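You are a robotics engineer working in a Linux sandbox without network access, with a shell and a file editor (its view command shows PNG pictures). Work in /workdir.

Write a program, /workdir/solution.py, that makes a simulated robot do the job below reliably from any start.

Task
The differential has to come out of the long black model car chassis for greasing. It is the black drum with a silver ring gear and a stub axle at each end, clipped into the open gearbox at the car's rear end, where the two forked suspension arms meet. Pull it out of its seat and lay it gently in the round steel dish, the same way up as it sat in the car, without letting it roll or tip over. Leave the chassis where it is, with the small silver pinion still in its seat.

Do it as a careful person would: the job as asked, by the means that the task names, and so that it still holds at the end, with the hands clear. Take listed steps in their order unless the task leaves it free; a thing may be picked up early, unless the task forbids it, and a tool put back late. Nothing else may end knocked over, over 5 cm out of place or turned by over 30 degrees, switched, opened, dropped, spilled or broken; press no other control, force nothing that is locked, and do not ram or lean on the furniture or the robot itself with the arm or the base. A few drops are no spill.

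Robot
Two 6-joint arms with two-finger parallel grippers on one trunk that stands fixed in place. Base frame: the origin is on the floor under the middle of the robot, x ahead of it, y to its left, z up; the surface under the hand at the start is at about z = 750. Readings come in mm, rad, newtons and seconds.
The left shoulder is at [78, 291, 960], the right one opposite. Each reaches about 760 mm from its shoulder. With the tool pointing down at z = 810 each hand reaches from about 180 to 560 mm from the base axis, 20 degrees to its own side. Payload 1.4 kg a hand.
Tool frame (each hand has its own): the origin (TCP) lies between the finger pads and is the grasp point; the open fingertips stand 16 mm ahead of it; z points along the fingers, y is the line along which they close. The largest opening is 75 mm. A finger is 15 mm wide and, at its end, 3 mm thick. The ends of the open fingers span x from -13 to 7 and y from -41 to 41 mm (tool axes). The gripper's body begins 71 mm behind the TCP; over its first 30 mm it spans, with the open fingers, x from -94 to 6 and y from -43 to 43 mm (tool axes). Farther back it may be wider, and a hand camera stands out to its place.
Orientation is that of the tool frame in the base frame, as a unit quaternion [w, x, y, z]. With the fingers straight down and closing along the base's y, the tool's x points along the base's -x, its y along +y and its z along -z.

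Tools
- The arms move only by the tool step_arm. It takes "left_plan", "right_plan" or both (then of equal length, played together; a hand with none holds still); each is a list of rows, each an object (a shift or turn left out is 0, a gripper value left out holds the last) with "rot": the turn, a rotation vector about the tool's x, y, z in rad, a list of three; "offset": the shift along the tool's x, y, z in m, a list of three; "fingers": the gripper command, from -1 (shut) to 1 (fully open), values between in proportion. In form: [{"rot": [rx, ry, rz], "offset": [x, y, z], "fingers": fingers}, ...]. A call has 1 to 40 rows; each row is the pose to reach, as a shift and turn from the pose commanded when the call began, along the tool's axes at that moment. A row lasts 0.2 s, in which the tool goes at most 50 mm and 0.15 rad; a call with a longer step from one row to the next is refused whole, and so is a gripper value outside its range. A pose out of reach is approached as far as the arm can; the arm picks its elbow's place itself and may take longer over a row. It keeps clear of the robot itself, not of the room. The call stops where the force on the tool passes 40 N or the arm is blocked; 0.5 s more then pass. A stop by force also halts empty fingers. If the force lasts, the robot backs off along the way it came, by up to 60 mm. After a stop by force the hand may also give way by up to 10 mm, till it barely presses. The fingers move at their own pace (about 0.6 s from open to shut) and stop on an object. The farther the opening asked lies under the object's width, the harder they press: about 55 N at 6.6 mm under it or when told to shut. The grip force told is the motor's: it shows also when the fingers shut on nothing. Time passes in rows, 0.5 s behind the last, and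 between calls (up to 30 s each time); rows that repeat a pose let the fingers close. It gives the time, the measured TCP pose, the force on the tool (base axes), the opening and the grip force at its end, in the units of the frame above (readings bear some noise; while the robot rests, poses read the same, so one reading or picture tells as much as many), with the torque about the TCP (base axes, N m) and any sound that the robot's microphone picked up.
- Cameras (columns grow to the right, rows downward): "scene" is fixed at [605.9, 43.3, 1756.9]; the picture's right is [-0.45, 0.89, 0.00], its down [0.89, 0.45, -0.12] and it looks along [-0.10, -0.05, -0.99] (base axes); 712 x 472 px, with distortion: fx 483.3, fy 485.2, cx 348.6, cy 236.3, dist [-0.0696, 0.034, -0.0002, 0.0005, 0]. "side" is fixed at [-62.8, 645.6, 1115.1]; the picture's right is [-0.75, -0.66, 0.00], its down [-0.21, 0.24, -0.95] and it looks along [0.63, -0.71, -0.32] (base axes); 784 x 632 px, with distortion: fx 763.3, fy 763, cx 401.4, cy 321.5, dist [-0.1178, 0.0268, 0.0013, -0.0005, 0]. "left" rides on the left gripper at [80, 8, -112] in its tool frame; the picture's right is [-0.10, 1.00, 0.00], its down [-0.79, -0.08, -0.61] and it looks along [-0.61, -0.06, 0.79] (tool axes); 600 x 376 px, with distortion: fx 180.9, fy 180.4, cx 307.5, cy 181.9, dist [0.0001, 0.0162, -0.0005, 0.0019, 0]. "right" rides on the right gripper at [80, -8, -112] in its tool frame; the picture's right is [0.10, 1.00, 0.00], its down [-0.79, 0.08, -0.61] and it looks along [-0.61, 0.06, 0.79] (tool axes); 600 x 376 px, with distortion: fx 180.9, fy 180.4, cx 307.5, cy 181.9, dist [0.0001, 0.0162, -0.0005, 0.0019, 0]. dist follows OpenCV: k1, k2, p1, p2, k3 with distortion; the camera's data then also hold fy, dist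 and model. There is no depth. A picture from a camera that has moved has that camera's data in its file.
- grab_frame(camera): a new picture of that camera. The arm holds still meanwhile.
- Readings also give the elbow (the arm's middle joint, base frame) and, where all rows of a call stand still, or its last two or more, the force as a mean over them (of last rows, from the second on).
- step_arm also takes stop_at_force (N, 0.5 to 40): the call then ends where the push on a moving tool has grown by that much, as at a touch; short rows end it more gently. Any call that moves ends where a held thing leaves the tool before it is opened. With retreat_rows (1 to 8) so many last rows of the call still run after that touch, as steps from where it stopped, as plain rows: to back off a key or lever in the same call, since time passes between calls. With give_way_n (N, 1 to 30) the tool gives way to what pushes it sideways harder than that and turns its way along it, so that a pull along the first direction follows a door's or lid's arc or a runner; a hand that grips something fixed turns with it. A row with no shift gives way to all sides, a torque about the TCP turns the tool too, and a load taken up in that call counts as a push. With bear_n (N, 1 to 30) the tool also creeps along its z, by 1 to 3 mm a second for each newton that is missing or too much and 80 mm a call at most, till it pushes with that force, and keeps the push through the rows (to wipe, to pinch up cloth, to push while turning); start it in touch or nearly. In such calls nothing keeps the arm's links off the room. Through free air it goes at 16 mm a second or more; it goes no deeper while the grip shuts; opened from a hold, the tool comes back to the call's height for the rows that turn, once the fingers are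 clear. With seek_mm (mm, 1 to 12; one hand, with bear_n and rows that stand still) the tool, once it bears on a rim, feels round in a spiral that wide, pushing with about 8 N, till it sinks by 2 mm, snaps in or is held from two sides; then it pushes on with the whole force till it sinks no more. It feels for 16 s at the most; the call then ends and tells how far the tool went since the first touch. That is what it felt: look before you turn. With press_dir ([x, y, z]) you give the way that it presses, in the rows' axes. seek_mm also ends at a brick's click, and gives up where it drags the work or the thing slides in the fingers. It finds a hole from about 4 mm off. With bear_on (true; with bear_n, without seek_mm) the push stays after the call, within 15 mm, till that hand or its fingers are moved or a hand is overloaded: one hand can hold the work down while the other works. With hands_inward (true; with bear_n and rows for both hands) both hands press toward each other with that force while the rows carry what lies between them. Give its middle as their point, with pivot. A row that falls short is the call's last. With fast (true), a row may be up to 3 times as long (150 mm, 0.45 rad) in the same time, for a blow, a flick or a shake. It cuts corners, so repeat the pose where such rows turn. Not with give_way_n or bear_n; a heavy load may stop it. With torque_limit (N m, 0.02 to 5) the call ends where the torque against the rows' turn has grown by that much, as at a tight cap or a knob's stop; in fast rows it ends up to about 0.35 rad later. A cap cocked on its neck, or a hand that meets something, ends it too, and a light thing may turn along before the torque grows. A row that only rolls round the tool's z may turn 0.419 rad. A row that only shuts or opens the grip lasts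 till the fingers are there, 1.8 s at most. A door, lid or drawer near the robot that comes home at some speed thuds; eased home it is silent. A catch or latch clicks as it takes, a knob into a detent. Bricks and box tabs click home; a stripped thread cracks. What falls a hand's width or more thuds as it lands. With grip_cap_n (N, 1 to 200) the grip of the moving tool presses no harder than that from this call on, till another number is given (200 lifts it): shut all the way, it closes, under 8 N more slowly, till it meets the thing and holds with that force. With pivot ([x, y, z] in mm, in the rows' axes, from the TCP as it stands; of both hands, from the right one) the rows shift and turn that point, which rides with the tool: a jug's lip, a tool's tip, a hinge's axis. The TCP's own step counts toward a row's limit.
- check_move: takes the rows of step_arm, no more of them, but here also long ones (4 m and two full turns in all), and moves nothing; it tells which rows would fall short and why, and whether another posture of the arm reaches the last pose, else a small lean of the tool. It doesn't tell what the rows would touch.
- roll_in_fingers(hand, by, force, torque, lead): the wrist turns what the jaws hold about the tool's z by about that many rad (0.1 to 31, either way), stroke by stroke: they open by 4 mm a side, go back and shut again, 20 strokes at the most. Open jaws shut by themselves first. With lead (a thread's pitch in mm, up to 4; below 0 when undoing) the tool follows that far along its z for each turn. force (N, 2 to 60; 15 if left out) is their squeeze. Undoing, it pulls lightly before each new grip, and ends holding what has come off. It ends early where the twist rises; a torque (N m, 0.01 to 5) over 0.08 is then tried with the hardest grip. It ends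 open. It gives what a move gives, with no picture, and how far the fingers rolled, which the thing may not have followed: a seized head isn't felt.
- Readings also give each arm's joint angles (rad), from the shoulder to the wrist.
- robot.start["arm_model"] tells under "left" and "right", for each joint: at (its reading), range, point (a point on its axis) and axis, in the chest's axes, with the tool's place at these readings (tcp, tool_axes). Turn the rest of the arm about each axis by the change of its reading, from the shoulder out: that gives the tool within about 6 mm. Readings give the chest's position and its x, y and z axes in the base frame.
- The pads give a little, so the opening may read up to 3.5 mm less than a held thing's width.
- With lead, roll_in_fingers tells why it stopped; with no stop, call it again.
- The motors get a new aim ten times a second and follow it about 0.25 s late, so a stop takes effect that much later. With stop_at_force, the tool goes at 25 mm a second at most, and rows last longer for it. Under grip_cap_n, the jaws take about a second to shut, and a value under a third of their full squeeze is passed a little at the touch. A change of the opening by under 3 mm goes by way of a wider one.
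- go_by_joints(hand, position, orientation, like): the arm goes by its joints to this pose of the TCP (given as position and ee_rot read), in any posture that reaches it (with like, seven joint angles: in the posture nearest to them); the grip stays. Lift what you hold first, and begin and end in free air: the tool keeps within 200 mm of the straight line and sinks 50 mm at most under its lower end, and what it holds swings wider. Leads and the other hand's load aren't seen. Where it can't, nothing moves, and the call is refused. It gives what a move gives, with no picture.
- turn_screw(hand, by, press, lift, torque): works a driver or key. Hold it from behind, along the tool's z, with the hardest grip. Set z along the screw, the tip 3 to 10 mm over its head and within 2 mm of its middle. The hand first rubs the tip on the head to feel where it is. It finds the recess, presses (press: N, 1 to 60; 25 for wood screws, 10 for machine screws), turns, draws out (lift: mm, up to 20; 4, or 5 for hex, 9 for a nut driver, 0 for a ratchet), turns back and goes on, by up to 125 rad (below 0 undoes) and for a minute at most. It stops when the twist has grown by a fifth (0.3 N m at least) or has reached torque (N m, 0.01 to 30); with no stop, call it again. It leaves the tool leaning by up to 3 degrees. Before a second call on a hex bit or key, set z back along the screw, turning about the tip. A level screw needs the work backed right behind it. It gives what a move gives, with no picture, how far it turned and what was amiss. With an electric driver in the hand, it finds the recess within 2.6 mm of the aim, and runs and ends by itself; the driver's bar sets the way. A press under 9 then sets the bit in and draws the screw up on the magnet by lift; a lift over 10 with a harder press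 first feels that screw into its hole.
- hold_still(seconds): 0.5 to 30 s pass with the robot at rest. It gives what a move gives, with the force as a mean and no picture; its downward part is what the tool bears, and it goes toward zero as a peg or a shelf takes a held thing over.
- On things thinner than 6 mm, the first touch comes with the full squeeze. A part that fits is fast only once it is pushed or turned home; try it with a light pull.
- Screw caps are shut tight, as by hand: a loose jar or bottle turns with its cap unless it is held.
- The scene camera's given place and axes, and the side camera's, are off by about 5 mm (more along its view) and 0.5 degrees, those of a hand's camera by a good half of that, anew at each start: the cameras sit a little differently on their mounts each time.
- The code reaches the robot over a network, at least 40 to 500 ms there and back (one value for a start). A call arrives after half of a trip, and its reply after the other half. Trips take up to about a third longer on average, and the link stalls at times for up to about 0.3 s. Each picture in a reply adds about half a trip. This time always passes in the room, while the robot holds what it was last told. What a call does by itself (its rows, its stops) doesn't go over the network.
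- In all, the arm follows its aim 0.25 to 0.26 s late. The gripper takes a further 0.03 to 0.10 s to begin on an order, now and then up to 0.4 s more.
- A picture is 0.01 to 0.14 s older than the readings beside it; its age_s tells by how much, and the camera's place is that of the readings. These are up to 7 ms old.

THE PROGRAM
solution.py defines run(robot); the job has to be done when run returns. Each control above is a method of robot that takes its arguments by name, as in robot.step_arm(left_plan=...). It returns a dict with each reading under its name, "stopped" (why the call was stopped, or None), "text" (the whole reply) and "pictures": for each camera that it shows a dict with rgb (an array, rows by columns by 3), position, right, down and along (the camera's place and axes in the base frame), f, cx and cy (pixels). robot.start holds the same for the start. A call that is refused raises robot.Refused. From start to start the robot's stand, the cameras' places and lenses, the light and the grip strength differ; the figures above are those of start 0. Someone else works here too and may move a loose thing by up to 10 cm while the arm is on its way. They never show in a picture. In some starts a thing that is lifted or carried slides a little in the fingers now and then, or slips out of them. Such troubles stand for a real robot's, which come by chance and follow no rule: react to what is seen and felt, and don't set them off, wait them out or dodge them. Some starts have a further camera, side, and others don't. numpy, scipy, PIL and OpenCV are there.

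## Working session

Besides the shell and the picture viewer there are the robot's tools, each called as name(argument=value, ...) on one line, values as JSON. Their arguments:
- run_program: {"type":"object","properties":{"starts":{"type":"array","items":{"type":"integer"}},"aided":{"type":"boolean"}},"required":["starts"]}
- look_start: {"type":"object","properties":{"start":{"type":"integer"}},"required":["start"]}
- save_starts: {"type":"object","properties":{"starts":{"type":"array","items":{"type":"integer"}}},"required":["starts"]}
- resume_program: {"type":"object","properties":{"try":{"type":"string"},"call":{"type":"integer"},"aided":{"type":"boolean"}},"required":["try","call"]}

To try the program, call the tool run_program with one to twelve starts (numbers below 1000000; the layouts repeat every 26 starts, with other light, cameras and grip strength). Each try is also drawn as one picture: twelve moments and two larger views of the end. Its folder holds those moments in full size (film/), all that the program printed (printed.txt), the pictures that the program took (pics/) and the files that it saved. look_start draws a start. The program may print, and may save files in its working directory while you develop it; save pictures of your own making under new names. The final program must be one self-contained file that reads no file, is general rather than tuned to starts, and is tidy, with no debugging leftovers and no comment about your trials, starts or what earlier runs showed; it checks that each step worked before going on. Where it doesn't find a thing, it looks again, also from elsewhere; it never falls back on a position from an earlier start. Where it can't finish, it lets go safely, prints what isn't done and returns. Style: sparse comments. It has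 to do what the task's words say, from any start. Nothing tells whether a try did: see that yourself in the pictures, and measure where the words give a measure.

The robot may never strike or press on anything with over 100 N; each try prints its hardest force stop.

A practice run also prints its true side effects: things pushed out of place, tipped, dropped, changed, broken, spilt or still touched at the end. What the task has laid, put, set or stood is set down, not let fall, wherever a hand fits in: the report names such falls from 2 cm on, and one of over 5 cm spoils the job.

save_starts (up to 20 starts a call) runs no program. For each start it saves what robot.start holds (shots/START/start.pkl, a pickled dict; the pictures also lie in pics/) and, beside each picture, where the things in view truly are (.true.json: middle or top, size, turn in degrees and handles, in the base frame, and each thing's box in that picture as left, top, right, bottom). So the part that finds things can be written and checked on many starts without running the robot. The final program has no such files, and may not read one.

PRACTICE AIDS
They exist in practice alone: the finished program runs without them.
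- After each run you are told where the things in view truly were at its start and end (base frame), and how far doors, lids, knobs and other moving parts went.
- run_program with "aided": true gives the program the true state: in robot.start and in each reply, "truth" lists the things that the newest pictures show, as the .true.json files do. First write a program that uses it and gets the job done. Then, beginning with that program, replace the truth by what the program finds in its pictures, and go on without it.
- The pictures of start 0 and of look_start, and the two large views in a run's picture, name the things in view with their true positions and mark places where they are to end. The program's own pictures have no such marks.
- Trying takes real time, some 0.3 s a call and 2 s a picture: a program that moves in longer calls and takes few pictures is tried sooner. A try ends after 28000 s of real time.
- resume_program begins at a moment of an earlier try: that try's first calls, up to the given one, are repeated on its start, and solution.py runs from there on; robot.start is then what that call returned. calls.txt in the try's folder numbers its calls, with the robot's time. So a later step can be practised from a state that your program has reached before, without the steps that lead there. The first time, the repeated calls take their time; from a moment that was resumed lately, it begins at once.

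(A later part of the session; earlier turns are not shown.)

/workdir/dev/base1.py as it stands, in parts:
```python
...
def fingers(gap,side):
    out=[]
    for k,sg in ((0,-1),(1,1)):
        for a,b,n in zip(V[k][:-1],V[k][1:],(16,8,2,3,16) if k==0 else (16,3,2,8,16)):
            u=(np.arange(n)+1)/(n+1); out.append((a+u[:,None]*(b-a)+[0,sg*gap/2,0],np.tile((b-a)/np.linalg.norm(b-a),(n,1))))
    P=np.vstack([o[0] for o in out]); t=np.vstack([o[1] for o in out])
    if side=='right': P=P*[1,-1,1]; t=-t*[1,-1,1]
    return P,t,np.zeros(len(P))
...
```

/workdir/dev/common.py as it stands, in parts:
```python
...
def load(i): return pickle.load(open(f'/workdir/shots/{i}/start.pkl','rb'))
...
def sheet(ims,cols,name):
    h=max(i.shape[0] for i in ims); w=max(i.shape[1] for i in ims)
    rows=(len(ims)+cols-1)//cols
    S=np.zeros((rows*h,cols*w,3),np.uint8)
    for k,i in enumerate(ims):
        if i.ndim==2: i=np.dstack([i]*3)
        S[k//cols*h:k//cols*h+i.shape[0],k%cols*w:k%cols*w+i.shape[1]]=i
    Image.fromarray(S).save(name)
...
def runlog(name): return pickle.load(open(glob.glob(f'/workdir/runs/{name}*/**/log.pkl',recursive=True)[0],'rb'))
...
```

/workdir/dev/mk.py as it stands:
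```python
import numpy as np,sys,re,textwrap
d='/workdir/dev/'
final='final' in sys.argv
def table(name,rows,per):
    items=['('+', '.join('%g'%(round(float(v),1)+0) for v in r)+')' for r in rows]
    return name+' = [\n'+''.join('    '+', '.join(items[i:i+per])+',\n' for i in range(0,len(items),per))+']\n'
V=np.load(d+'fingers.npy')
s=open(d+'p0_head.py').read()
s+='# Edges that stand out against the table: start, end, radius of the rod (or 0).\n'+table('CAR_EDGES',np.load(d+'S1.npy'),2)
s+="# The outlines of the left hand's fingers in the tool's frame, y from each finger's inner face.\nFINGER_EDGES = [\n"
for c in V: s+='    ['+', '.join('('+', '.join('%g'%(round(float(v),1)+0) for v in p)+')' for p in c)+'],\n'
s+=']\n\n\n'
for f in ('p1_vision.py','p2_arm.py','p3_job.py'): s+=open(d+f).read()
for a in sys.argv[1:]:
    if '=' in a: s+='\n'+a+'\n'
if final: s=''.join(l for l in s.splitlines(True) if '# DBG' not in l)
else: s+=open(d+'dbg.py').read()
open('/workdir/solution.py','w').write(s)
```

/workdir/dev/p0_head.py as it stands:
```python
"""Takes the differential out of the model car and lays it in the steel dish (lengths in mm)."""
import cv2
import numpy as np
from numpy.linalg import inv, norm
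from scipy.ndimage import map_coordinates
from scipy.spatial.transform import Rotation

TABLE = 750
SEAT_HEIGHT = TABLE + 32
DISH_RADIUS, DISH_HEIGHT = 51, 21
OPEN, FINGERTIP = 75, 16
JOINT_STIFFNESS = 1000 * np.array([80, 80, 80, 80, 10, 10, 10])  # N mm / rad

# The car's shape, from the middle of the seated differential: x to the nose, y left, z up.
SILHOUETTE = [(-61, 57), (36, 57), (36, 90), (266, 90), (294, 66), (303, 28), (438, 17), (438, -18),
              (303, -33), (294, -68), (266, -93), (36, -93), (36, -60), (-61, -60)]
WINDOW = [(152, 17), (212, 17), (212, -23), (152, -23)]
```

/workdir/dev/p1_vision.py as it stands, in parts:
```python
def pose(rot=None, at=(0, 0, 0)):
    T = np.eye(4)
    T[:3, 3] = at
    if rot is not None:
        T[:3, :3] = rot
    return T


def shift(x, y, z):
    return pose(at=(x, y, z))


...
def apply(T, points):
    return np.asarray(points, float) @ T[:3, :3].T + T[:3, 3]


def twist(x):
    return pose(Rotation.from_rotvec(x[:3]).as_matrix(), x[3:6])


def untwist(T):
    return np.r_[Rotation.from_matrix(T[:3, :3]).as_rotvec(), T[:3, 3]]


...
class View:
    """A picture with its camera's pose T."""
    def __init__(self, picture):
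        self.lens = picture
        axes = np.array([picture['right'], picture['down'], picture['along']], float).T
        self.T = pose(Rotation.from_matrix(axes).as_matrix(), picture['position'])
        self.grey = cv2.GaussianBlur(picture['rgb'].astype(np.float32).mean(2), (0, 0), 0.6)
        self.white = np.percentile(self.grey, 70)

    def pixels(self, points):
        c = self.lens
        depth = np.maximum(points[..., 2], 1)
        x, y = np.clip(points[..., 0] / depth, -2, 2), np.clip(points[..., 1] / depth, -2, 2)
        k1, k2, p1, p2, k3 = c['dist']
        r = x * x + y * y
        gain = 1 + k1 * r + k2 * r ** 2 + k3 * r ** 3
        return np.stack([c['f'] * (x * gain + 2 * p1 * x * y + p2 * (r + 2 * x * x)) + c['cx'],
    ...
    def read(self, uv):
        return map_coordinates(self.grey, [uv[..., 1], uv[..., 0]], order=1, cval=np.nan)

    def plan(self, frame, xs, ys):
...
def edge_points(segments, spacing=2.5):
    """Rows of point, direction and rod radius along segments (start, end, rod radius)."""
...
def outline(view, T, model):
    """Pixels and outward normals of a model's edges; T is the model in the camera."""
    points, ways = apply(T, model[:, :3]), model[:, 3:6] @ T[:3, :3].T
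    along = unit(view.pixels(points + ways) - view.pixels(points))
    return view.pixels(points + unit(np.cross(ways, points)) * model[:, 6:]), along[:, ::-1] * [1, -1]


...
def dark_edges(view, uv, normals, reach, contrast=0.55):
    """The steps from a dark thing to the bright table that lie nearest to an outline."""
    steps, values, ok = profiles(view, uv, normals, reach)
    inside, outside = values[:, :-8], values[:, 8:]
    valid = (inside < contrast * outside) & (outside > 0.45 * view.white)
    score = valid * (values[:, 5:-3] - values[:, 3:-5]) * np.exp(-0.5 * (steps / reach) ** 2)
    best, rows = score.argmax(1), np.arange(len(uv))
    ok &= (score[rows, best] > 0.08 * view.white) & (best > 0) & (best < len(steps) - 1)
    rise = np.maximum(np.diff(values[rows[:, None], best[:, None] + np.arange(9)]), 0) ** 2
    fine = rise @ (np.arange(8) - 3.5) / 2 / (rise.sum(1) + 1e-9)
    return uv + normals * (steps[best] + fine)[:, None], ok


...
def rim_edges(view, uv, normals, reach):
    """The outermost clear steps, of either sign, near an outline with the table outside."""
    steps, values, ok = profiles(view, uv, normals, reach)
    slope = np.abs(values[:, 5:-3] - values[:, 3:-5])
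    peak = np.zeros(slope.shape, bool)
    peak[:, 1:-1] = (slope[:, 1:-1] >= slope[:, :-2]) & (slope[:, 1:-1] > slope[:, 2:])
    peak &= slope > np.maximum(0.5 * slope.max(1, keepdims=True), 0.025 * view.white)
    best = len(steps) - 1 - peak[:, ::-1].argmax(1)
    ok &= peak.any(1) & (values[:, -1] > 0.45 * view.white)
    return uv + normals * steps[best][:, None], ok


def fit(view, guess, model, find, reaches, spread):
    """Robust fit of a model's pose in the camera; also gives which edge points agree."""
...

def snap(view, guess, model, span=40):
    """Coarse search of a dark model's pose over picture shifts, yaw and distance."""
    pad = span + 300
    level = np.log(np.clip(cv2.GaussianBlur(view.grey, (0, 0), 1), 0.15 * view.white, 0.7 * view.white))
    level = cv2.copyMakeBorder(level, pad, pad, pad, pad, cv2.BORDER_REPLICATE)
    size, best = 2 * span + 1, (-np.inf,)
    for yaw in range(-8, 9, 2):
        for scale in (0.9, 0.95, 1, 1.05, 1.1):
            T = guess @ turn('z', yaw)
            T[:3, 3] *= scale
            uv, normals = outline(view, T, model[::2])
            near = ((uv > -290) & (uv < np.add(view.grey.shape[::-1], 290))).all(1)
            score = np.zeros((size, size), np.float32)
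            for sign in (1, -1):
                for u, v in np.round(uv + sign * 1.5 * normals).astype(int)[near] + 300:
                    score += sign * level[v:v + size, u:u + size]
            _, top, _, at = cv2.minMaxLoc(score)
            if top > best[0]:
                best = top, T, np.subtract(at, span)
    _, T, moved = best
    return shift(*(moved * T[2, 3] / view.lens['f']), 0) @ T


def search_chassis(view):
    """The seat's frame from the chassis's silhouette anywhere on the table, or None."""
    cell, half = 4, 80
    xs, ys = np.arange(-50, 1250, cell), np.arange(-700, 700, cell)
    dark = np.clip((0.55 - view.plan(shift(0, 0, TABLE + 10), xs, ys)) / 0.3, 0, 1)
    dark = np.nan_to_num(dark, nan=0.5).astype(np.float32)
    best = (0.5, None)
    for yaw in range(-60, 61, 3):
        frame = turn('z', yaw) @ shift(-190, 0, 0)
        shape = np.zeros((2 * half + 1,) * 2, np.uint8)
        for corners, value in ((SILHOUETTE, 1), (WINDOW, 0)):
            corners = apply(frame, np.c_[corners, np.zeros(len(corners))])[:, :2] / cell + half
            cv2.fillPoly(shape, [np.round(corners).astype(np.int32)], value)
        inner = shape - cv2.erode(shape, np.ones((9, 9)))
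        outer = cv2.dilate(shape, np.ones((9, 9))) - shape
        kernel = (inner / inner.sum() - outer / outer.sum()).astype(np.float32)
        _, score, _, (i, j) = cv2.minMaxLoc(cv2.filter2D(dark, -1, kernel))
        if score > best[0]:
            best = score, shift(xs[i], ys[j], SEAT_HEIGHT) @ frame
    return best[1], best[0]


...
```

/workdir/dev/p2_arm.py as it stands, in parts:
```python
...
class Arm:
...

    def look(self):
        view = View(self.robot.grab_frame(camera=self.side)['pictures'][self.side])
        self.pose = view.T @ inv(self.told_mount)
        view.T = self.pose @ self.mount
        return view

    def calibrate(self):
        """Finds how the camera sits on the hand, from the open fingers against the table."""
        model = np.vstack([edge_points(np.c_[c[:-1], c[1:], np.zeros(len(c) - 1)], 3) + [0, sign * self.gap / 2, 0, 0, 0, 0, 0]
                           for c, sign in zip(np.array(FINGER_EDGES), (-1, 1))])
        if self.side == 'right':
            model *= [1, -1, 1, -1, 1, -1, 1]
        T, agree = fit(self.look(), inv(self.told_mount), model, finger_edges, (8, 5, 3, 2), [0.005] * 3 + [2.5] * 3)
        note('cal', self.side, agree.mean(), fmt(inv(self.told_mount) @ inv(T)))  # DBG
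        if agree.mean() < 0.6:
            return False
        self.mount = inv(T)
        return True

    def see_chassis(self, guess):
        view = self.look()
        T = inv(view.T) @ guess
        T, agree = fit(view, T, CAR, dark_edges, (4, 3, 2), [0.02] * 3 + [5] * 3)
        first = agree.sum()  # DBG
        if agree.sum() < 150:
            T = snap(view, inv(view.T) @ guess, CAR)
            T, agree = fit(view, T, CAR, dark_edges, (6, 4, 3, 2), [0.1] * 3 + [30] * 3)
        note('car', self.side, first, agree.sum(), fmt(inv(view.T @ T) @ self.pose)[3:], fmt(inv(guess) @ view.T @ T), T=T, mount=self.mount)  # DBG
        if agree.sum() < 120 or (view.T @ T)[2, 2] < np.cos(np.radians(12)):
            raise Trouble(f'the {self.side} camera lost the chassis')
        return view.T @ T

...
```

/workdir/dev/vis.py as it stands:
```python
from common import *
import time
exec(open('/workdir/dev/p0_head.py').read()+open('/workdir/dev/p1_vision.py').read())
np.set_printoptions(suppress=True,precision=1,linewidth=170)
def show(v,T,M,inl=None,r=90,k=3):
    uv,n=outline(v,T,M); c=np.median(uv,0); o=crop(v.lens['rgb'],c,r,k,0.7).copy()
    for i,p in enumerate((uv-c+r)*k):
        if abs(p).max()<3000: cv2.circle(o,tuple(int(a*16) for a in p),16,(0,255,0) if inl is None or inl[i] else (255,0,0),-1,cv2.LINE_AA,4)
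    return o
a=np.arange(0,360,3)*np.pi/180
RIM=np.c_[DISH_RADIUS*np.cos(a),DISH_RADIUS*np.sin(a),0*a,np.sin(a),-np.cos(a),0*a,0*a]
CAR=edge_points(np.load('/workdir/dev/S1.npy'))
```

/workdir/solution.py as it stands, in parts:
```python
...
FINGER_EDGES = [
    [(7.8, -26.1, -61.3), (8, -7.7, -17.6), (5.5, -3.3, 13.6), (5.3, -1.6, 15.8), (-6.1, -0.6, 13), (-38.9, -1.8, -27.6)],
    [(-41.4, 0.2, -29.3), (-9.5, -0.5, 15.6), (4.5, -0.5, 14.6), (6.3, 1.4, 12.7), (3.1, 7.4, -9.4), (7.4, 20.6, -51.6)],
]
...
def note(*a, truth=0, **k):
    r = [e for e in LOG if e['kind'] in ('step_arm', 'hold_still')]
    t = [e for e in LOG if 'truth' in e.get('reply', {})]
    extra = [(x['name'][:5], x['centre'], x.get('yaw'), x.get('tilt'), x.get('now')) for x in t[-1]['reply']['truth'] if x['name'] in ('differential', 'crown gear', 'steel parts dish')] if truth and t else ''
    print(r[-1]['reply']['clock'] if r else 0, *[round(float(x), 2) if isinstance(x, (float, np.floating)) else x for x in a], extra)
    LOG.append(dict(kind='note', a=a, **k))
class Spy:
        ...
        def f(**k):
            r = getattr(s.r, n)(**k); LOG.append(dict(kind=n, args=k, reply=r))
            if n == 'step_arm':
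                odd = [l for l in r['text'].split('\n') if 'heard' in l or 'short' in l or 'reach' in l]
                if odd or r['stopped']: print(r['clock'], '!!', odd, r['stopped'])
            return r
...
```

run_program(starts=[1,2], aided=true)

```text
start 1: the program ran to its end; ended at 30 s after 30 calls; force stops 0; side effects: crown gear is still touched; picture: runs/008_start1/film.png
truly, at the start (base frame, mm): model car chassis middle [592.0, 20.0, 766.0], turned -90.0 degrees; steel parts dish middle [280.0, 200.0, 760.0], turned -90.0 degrees; steel washer middle [298.0, 222.0, 755.0], turned -90.0 degrees; steel washer middle [277.0, 226.0, 755.0], turned -50.0 degrees; right suspension arm middle [402.0, -29.0, 779.0], turned to -0.0 degrees (shut 0.0, open 22.0); left suspension arm middle [403.0, 67.0, 777.0], turned to -0.0 degrees (shut 0.0, open 22.0); differential middle [406.0, 22.0, 782.0], turned -90.0 degrees; crown gear middle [406.0, 25.0, 782.0], turned to -0.0 degrees (shut 0.0, open 360.0); pinion shaft middle [431.0, 21.0, 782.0], turned to -0.0 degrees (shut 0.0, open 360.0); pinion in its bearings middle [432.0, 21.0, 782.0], turned -90.0 degrees; small screwdriver middle [486.0, 364.0, 758.0], turned 7.0 degrees; 2 mm black hex key middle [550.0, 125.0, 751.0], turned -102.0 degrees; 3 mm silver hex key middle [462.0, 409.0, 751.0], turned -10.0 degrees; white cap middle [560.0, 311.0, 758.0], turned 39.0 degrees; thread lock tube middle [579.0, 288.0, 756.0], turned 39.0 degrees; drive shaft middle [478.0, -340.0, 753.0], turned -94.0 degrees
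truly, at the end (base frame, mm): model car chassis middle [592.0, 20.0, 766.0], turned -90.0 degrees; steel parts dish middle [280.0, 200.0, 760.0], turned -90.0 degrees; differential middle [406.0, 22.0, 782.0], turned -90.0 degrees; crown gear middle [406.0, 24.0, 782.0], turned to -0.0 degrees (shut 0.0, open 360.0); pinion shaft middle [431.0, 20.0, 782.0], turned to -0.0 degrees (shut 0.0, open 360.0); pinion in its bearings middle [432.0, 20.0, 782.0], turned -90.0 degrees; left suspension arm middle [403.0, 67.0, 777.0], turned to -0.0 degrees (shut 0.0, open 22.0); right suspension arm middle [402.0, -29.0, 779.0], turned to -0.0 degrees (shut 0.0, open 22.0); 2 mm black hex key middle [550.0, 125.0, 751.0], turned -102.0 degrees; steel washer middle [298.0, 222.0, 755.0], turned -90.0 degrees; steel washer middle [277.0, 226.0, 755.0], turned -50.0 degrees; drive cup middle [654.0, 182.0, 756.0], turned 47.0 degrees; thread lock tube middle [579.0, 288.0, 756.0], turned 39.0 degrees; white cap middle [560.0, 311.0, 758.0], turned 39.0 degrees; small screwdriver middle [486.0, 364.0, 758.0], turned 7.0 degrees; cocktail stick middle [623.0, 292.0, 751.0], turned -18.0 degrees
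truly, parts that move: right suspension arm turns from 0 (shut) to 22 (open) degrees: -0 at the start, -0 to -0 on the way, -0 at the end; left suspension arm turns from 0 (shut) to 22 (open) degrees: -0 at the start, -0 to -0 on the way, -0 at the end; crown gear turns from 0 (shut) to 360 (open) degrees: -0 at the start, -0 to -0 on the way, -0 at the end; pinion shaft turns from 0 (shut) to 360 (open) degrees: -0 at the start, -0 to -0 on the way, -0 at the end; parts scale tare button slides from 0 (shut) to 2 (open) mm: -0 at the start, -0 to -0 on the way, -0 at the end
5.7 cal left 0.97 [-0.0, 0.1, 0.2, 1.5, 0.2, 2.3] 
7.8 cal right 0.98 [0.1, -0.1, -0.2, 0.3, 1.0, -0.8] 
10.2 found 0.84 [0.0, 0.0, 0.0, 412.0, 20.0, 782.0] [270 184 771] 
13.2 car right 289 289 [-52.9, -29.5, 104.4] [-0.8, 1.0, -0.4, -4.4, -1.2, 0.4] 
18.1 car left 277 277 [3.8, -0.4, 84.5] [-2.2, 2.2, 0.9, -10.1, -2.7, 4.1] 
19.5 car left 263 263 [-0.8, -3.3, 58.9] [-0.2, 0.0, 0.1, 0.4, 1.5, 0.4] 
20.8 car left 206 206 [-5.4, -3.3, 34.8] [-0.1, -0.0, 0.2, 2.3, 2.4, -0.3] 
21.9 car left 214 214 [-2.9, -0.3, 33.5] [0.1, 0.1, -0.0, -0.5, -0.2, 0.8] 
23.2 car left 190 190 [-3.3, 0.2, 27.2] [0.0, -0.1, -0.0, 0.9, 0.3, -0.7] 
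24.7 car left 182 182 [-2.7, -0.3, 17.9] [-0.0, 0.0, -0.0, 0.0, -0.0, -0.1] 
26.1 car left 175 175 [-3.0, 0.2, 10.2] [0.0, -0.0, 0.0, 0.0, 0.4, 0.3] 
28.3 car left 179 179 [-3.3, 1.0, 8.4] [-0.0, 0.0, 0.0, 0.2, -0.2, 0.0] 
28.3 GRIP 61.3 [-0.1, 0.1, 0.0, -0.5, 1.0, -2.3] 
30.2 car right 143 81 [-103.6, -80.6, 55.9] [-8.9, 11.2, 2.3, 23.0, 42.8, -56.0] 
Not done: the right camera lost the chassis

start 2: the program ran to its end; ended at 21 s after 14 calls; force stops 0; side effects: none; picture: runs/008_start2/film.png
truly, at the start (base frame, mm): model car chassis middle [642.0, 20.0, 766.0], turned -90.0 degrees; steel parts dish middle [330.0, 200.0, 760.0], turned -90.0 degrees; steel washer middle [327.0, 226.0, 755.0], turned -50.0 degrees; steel washer middle [348.0, 222.0, 755.0], turned -90.0 degrees; right suspension arm middle [452.0, -29.0, 779.0], turned to -0.0 degrees (shut 0.0, open 22.0); left suspension arm middle [453.0, 67.0, 777.0], turned to -0.0 degrees (shut 0.0, open 22.0); differential middle [456.0, 22.0, 782.0], turned -90.0 degrees; crown gear middle [456.0, 25.0, 782.0], turned to -0.0 degrees (shut 0.0, open 360.0); pinion shaft middle [481.0, 21.0, 782.0], turned to -0.0 degrees (shut 0.0, open 360.0); pinion in its bearings middle [482.0, 21.0, 782.0], turned -90.0 degrees; small screwdriver middle [536.0, 364.0, 758.0], turned 7.0 degrees; 2 mm black hex key middle [600.0, 125.0, 751.0], turned -102.0 degrees; 3 mm silver hex key middle [512.0, 409.0, 751.0], turned -10.0 degrees; white cap middle [610.0, 311.0, 758.0], turned 39.0 degrees; drive shaft middle [528.0, -340.0, 753.0], turned -94.0 degrees; wheel nut middle [465.0, -415.0, 780.0], turned -70.0 degrees
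truly, at the end (base frame, mm): model car chassis middle [642.0, 20.0, 766.0], turned -90.0 degrees; steel parts dish middle [330.0, 200.0, 760.0], turned -90.0 degrees; crown gear middle [456.0, 25.0, 782.0], turned to -0.0 degrees (shut 0.0, open 360.0); differential middle [456.0, 22.0, 782.0], turned -90.0 degrees; pinion shaft middle [481.0, 21.0, 782.0], turned to -0.0 degrees (shut 0.0, open 360.0); left suspension arm middle [453.0, 67.0, 777.0], turned to -0.0 degrees (shut 0.0, open 22.0); pinion in its bearings middle [482.0, 21.0, 782.0], turned -90.0 degrees; right suspension arm middle [452.0, -29.0, 779.0], turned to -0.0 degrees (shut 0.0, open 22.0); 2 mm black hex key middle [600.0, 125.0, 751.0], turned -102.0 degrees; steel washer middle [348.0, 222.0, 755.0], turned -90.0 degrees; steel washer middle [327.0, 226.0, 755.0], turned -50.0 degrees; drive cup middle [704.0, 182.0, 756.0], turned 47.0 degrees; thread lock tube middle [629.0, 288.0, 756.0], turned 39.0 degrees; white cap middle [610.0, 311.0, 758.0], turned 39.0 degrees; small screwdriver middle [536.0, 364.0, 758.0], turned 7.0 degrees; drive shaft middle [528.0, -340.0, 753.0], turned -94.0 degrees
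truly, parts that move: right suspension arm turns from 0 (shut) to 22 (open) degrees: -0 at the start, -0 to -0 on the way, -0 at the end; left suspension arm turns from 0 (shut) to 22 (open) degrees: -0 at the start, -0 to -0 on the way, -0 at the end; crown gear turns from 0 (shut) to 360 (open) degrees: -0 at the start, -0 to -0 on the way, -0 at the end; pinion shaft turns from 0 (shut) to 360 (open) degrees: -0 at the start, -0 to -0 on the way, -0 at the end; parts scale tare button slides from 0 (shut) to 2 (open) mm: -0 at the start, -0 to -0 on the way, -0 at the end
5.9 cal left 0.99 [0.1, 0.1, 0.2, -1.0, -1.0, -1.0] 
8.3 cal right 0.99 [-0.1, -0.1, -0.2, -0.9, 3.1, -1.2] 
11.1 found 0.89 [0.0, 0.0, 0.0, 460.0, 32.0, 782.0] [356 178 771] 
14.7 car right 62 248 [-50.2, -29.8, 80.1] [2.3, -2.5, -0.1, -5.5, 2.5, 23.6] 
20.2 car left 6 55 [0.7, 27.0, 70.9] [-1.9, -2.8, 5.4, 1.3, -32.0, 20.3] 
Not done: the left camera lost the chassis
```

```bash
cd /workdir/dev; cat >> vis.py <<'E'
def looks(name):
    """(note, view) pairs"""
    L=runlog(name); out=[]; last=None
    for e in L:
        if e['kind']=='grab_frame': last=e
        if e['kind']=='note' and 'T' in e: out.append((e,View(last['reply']['pictures'][last['args']['camera']])))
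    return out
def full(v,T,M,inl=None,k=1.5):
    o=cv2.resize((255*(v.lens['rgb']/255.)**.7).astype(np.uint8),None,fx=k,fy=k,interpolation=cv2.INTER_CUBIC)
    uv,n=outline(v,T,M)
    if inl is None:
        q,ok=(rim_edges if M is RIM else dark_edges)(v,uv,n,2); inl=ok&(norm(q-uv,axis=1)<1)
    for i,p in enumerate((uv+.5)*k-.5):
        if abs(p).max()<3000: cv2.circle(o,tuple(int(a*16) for a in p),14,(0,255,0) if inl[i] else (255,0,0),-1,cv2.LINE_AA,4)
    return o
E
cat > t.py <<'E'
from vis import *
A=looks('008_start1'); B=looks('008_start2')
sheet([full(v,e['T'],CAR) for e,v in (A[0],A[-1],B[0],B[1])],2,'a.png')
E
python3 t.py
```

```text
(no output)
```

View /workdir/dev/a.png

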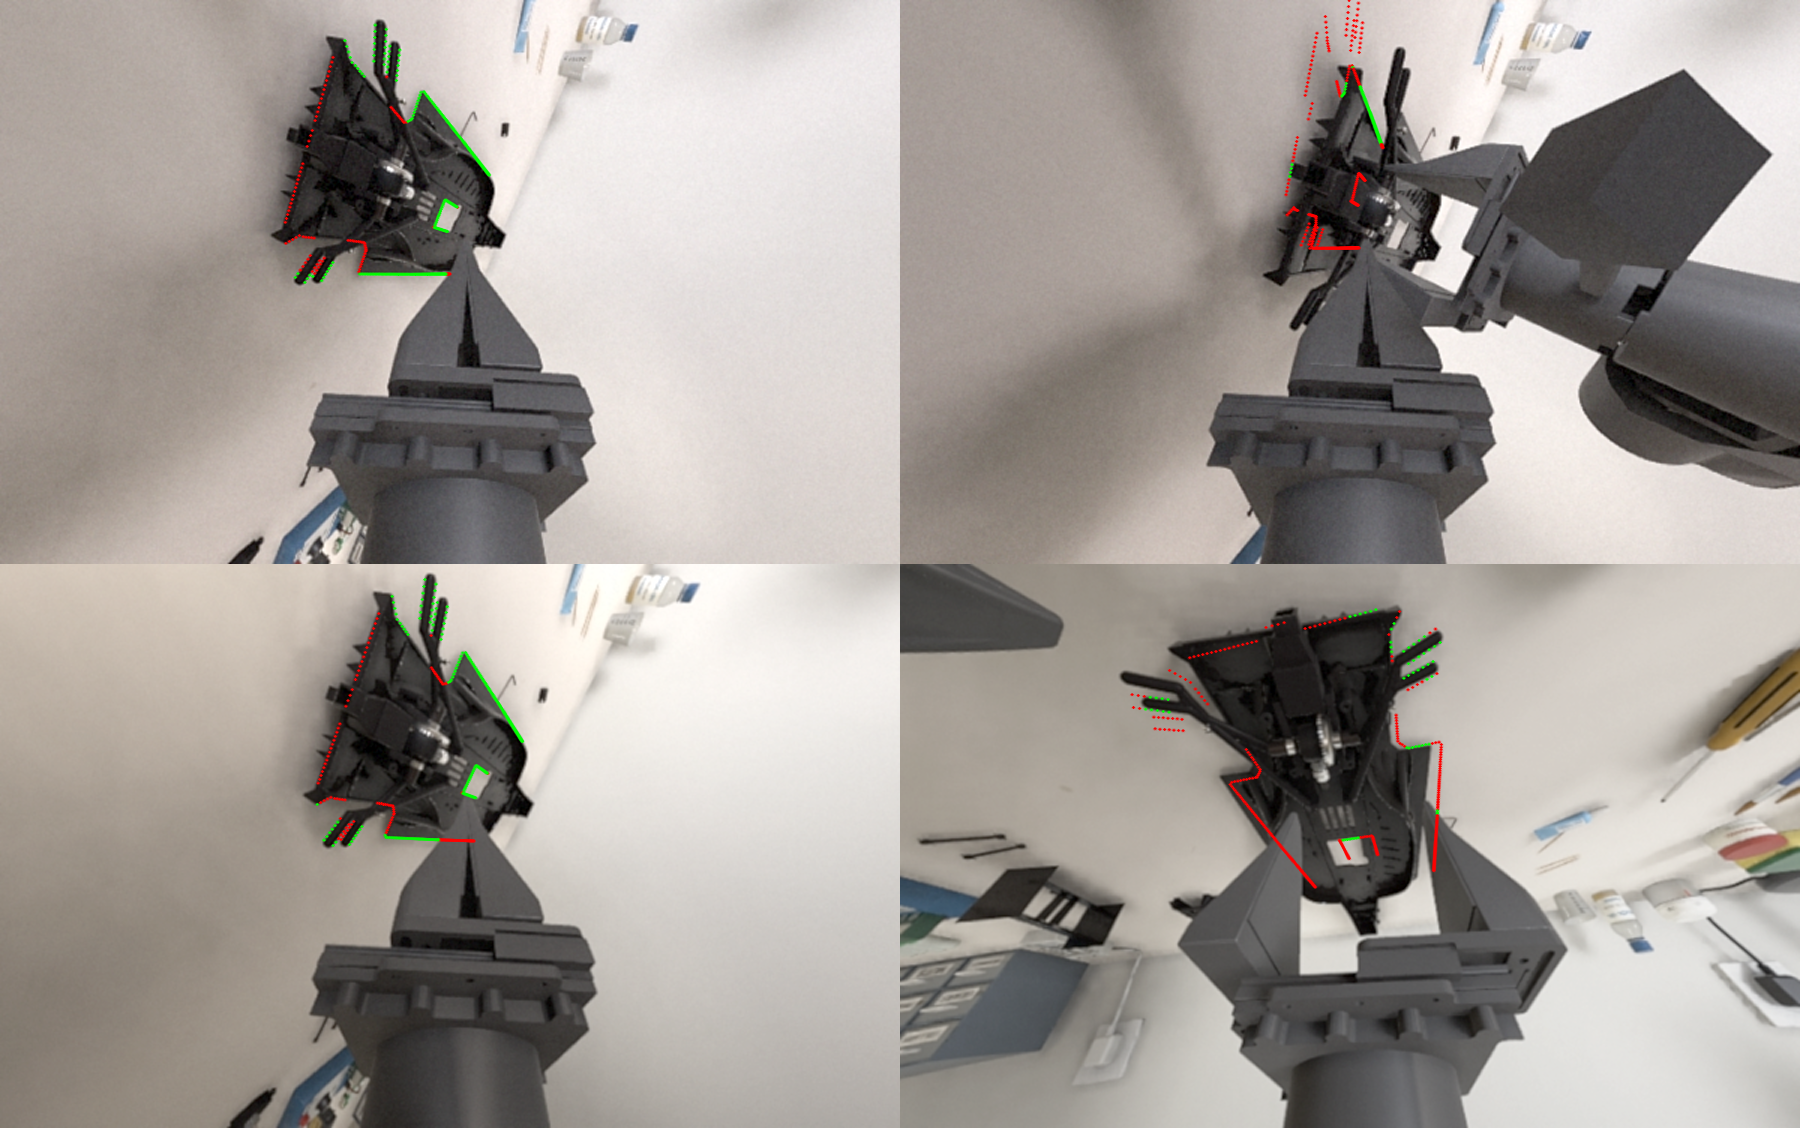

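```bash
cd /workdir/dev; python3 - <<'E'
s=open('p1_vision.py').read()
a=s.index('def snap('); b=s.index('def search_chassis')
s=s[:a]+'''def snap(view, guess, model, span=20):
    """Coarse search, at half size, for a dark model's pose over turns, distances and picture shifts."""
    level = np.log(np.clip(view.grey / view.white, 0.15, 0.7))
    slopes = np.gradient(cv2.GaussianBlur(level, (0, 0), 2))
    gy, gx = [np.pad(g * ~view.hidden, 4 * span)[::2, ::2].copy() for g in slopes]
    size, best = 2 * span + 1, (-np.inf, guess, 0)
    for angles in product((-4, 0, 4), (-4, 0, 4), (-6, -3, 0, 3, 6)):
        for scale in (0.86, 0.93, 1, 1.07, 1.14):
            T = guess @ twist(np.r_[np.radians(angles), 0, 0, 0])
            T[:3, 3] *= scale
            uv, normals = outline(view, T, model)
            cells = np.round(uv / 2).astype(int) + span
            keep = np.unique(cells[:, 0] // 2 * 4096 + cells[:, 1] // 2, return_index=True)[1]
            keep = keep[((cells[keep] >= 0) & (cells[keep] <= np.subtract(gx.shape[::-1], size))).all(1)]
            score = np.zeros((size, size), np.float32)
            for (u, v), (nu, nv) in zip(cells[keep].tolist(), normals[keep].tolist()):
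                score += nu * gx[v:v + size, u:u + size] + nv * gy[v:v + size, u:u + size]
            _, top, _, at = cv2.minMaxLoc(score / np.sqrt(len(keep) + 1))
            if top > best[0]:
                best = top, T, 2 * np.subtract(at, span)
    _, T, moved = best
    return shift(*(moved * T[2, 3] / view.lens['f']), 0) @ T


'''+s[b:]
s=s.replace("""        self.white = np.percentile(self.grey, 70)
""","""        self.white = np.percentile(self.grey, 70)
        self.hidden = np.zeros(self.grey.shape, bool)

    def hide(self, points):
        \"\"\"Ignores the part of the picture that the hull of these points (camera frame) covers.\"\"\"
        mask = np.zeros(self.grey.shape, np.uint8)
        cv2.fillConvexPoly(mask, cv2.convexHull(np.round(self.pixels(points)).astype(np.int32)), 1)
        self.hidden |= cv2.dilate(mask, np.ones((5, 5))) > 0
""")
s=s.replace("""        return map_coordinates(self.grey, [uv[..., 1], uv[..., 0]], order=1, cval=np.nan)
""","""        return map_coordinates(np.where(self.hidden, np.nan, self.grey), [uv[..., 1], uv[..., 0]], order=1, cval=np.nan)
""")
s=s.replace("valid = (inside < contrast * outside) & (outside > 0.45 * view.white)","valid = (inside < contrast * outside) & (outside > 0.3 * view.white)")
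s=s.replace("score[rows, best] > 0.08 * view.white","score[rows, best] > 0.05 * view.white")
s=s.replace("ok &= peak.any(1) & (values[:, -1] > 0.45 * view.white)","ok &= peak.any(1) & (values[:, -1] > 0.3 * view.white)")
open('p1_vision.py','w').write(s)
s=open('p0_head.py').read()
s=s.replace('import cv2\n','from itertools import product\n\nimport cv2\n')
open('p0_head.py','w').write(s)
E
cat >> vis.py <<'E'
FE=np.load('/workdir/dev/fingers.npy')
def qp(r,side):
    w,x,y,z=r[side+'_ee_rot']; return pose(Rotation.from_quat([x,y,z,w]).as_matrix(),r[side+'_position'])
def mask(v,mount,gap,side):
    m=[1,1 if side=='left' else -1,1]
    for c,sg in zip(FE,(-1,1)): v.hide(apply(inv(mount),(c+[0,sg*gap/2,0])*m))
    v.hide(apply(inv(mount),list(product((-94,6),(-55,55),(-62,-100)))))
    return v
def oldviews():
    out=[]
    for run in ('005_start0','007_start0'):
        for e in runlog(run):
            if e['kind']=='pic' and 'T' in e and e['tag']!='up':
                v=mask(View(e['reply']['pictures'][e['cam']]),e['mount'],e['arm'][e['cam']+'_finger_gap'],e['cam']); out.append((run+e['tag'],e['cam'],v,e['T']))
    return out
def newviews(run,kind='car'):
    out=[]
    for e in runlog(run):
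        if e['kind'] in('start','step_arm'): rd=e['reply']
        if e['kind']=='grab_frame': last=e
        if e['kind']=='note' and 'T' in e and e['a'][0]==kind:
            cam=last['args']['camera']; out.append((run,cam,mask(View(last['reply']['pictures'][cam]),e['mount'],rd[cam+'_finger_gap'],cam),e['T']))
    return out
E
cat > t.py <<'E'
from vis import *
A=newviews('008_start1'); B=newviews('008_start2'); O=oldviews()
n,cam,v,T=B[1]; T0=inv(v.T)@shift(460,32,782); 
t=time.time(); T=snap(v,T0,CAR); print(time.time()-t); T,inl=fit(v,T,CAR,dark_edges,(7,5,3,2),[.1]*3+[30]*3); print(inl.sum(),untwist(inv(T0)@T)*([57.3]*3+[1]*3)); B[1]=(n,cam,v,T)
rng=np.random.default_rng(0)
for n,cam,v,T in [A[0],A[1],A[2],A[8],B[0],B[1],O[0],O[13],O[14],O[15],O[16],O[19]]:
    T,inl=fit(v,T,CAR,dark_edges,(3,2),[.02]*3+[5]*3); res=[]
    for i in range(6):
        G=twist(np.r_[rng.normal(0,.03,3),0,0,0])@T@twist(np.r_[rng.normal(0,.03,3),rng.normal(0,9,3)])
        F,k=fit(v,snap(v,G,CAR),CAR,dark_edges,(7,5,3,2),[.1]*3+[30]*3); res.append('%d/%.1f'%(k.sum(),norm(F[:3,3]-T[:3,3])))
    print(n,cam,inv(T)[:3,3],inl.sum(),*res)
ims=[]
for n,cam,v,T in (A[0],B[1],A[8],O[17]):
    o=full(v,T,CAR); h=cv2.resize(v.hidden.astype(np.uint8),o.shape[1::-1])>0; o[h]=o[h]//2+[0,0,90]; ims.append(o)
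sheet(ims,2,'a.png')
E
python3 t.py
```

```text
0.27425408363342285
257 [ -3.8  -5.5   0.8   2.1 -34.1  14.1]
008_start1 right [-182.6  -15.1  152.5] 285 286/0.0 286/0.1 286/0.1 286/0.1 286/0.0 285/0.1
008_start1 left [-110.     7.6  156.8] 271 270/0.0 270/0.0 270/0.0 270/0.0 271/0.0 270/0.0
008_start1 left [-112.     5.4  134.9] 261 262/0.0 261/0.0 262/0.0 262/0.0 261/0.0 262/0.0
008_start1 left [-113.2   10.6   84.5] 194 61/10.6 195/0.0 195/0.0 195/0.0 195/0.0 40/17.6
008_start2 right [-175.1  -14.5  137.6] 237 237/0.1 237/0.1 237/0.1 237/0.1 237/0.1 111/9.4
008_start2 left [-104.6   31.4  165.9] 257 257/0.0 257/0.0 257/0.0 257/0.0 257/0.0 257/0.0
005_start0h50 left [-118.2   14.3  166.9] 249 249/0.0 249/0.0 249/0.0 249/0.0 249/0.0 249/0.0
005_start0shut left [-118.6   11.5   91.7] 206 206/0.0 206/0.0 76/5.2 206/0.0 206/0.0 206/0.0
007_start0r60 right [-152.3   13.2  158.9] 320 323/0.3 323/0.3 323/0.3 323/0.3 323/0.2 141/2.7
007_start0r35 right [-168.8    8.4  127.5] 243 243/0.1 71/10.9 243/0.1 243/0.1 243/0.1 243/0.1
007_start0r20 right [-175.9    8.    97.9] 183 182/0.0 182/0.0 182/0.0 182/0.1 182/0.0 151/4.5
007_start0h50 left [-118.4   14.2  166.7] 252 252/0.0 252/0.0 252/0.0 252/0.0 252/0.0 252/0.0
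```

View /workdir/dev/a.png

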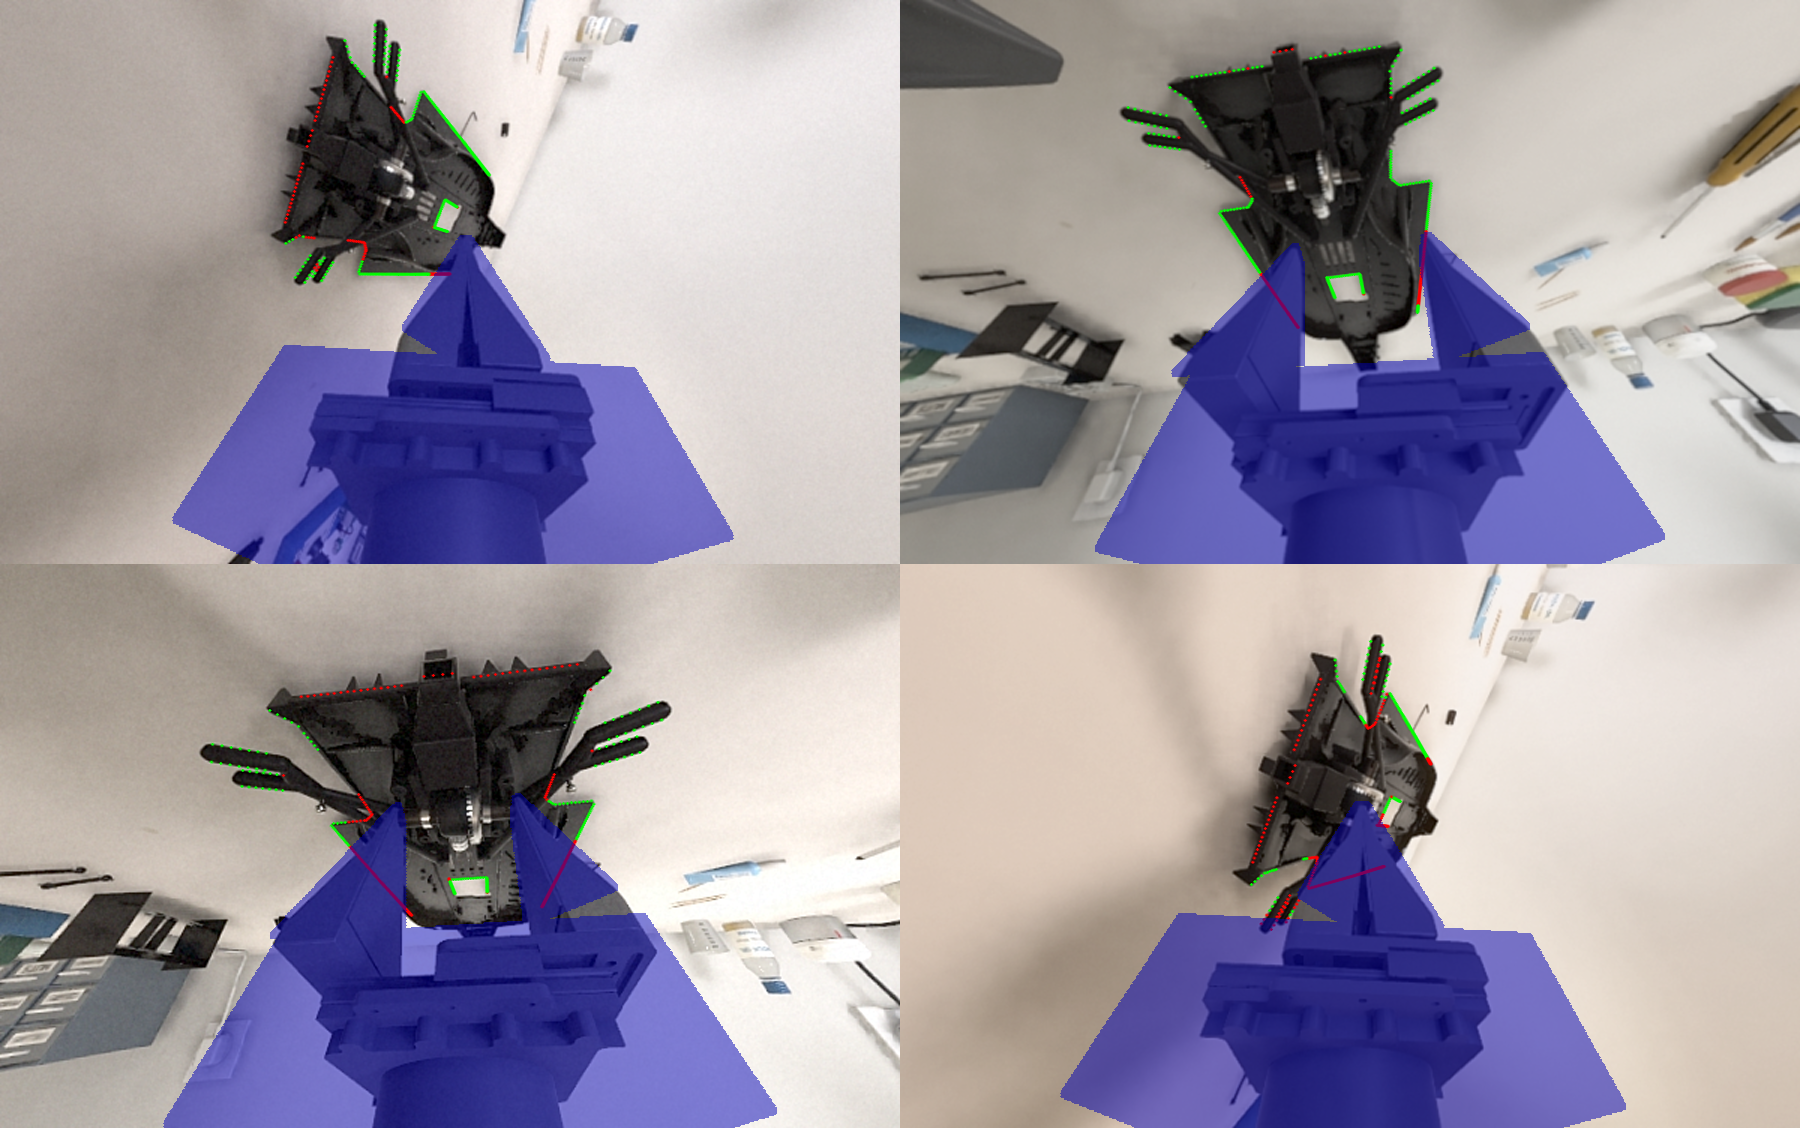

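```bash
cd /workdir/dev; python3 - <<'E'
s=open('p1_vision.py').read()
s=s.replace('''"""Coarse search, at half size, for a dark model's pose over turns, distances and picture shifts."""''','''"""The likeliest poses of a dark model, from a search over turns, distances and picture shifts."""''')
s=s.replace("size, best = 2 * span + 1, (-np.inf, guess, 0)","size, found = 2 * span + 1, []")
s=s.replace("""            if top > best[0]:
                best = top, T, 2 * np.subtract(at, span)
    _, T, moved = best
    return shift(*(moved * T[2, 3] / view.lens['f']), 0) @ T
""","""            found.append((top, shift(*(2 * np.subtract(at, span) * T[2, 3] / view.lens['f']), 0) @ T))
    return [T for _, T in sorted(found, key=lambda f: -f[0])[:8]]
""")
open('p1_vision.py','w').write(s)
s=open('p2_arm.py').read()
s=s.replace("""    def look(self):
        view = View(self.robot.grab_frame(camera=self.side)['pictures'][self.side])
        self.pose = view.T @ inv(self.told_mount)
        view.T = self.pose @ self.mount
        return view
""","""    def look(self):
        view = View(self.robot.grab_frame(camera=self.side)['pictures'][self.side])
        self.pose = view.T @ inv(self.told_mount)
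        view.T = self.pose @ self.mount
        for corners in self.fingers() + [list(product((-94, 6), (-55, 55), (-62, -100)))]:
            view.hide(apply(inv(self.mount), corners))
        return view

    def fingers(self):
        outlines = [np.add(c, [0, sign * self.gap / 2, 0]) for c, sign in zip(FINGER_EDGES, (-1, 1))]
        return outlines if self.side == 'left' else [c[::-1] * [1, -1, 1] for c in outlines]
""")
a=s.index("        model = np.vstack([edge_points(np.c_"); b=s.index("        note('cal'")
s=s[:a]+"""        model = np.vstack([edge_points(np.c_[c[:-1], c[1:], np.zeros(len(c) - 1)], 3) for c in self.fingers()])
        view = self.look()
        view.hidden[:] = False
        T, agree = fit(view, inv(self.told_mount), model, finger_edges, (8, 5, 3, 2), [0.005] * 3 + [2.5] * 3)
"""+s[b:]
a=s.index("        T = inv(view.T) @ guess\n"); b=s.index("        note('car'")
s=s[:a]+"""        near = inv(view.T) @ guess
        fits = [fit(view, near, CAR, dark_edges, (4, 3, 2), [0.02] * 3 + [5] * 3)]
        first = fits[0][1].sum()  # DBG
        if fits[0][1].sum() < 160:
            fits += [fit(view, T, CAR, dark_edges, (7, 5, 3, 2), [0.1] * 3 + [30] * 3) for T in snap(view, near, CAR)]
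        T, agree = max(fits, key=lambda f: f[1].sum())
"""+s[b:]
s=s.replace("agree.sum() < 120 or","agree.sum() < 100 or")
open('p2_arm.py','w').write(s)
E
python3 mk.py ROLL=10 && python3 -c "exec(open('/workdir/solution.py').read())"
```

```text
(no output)
```

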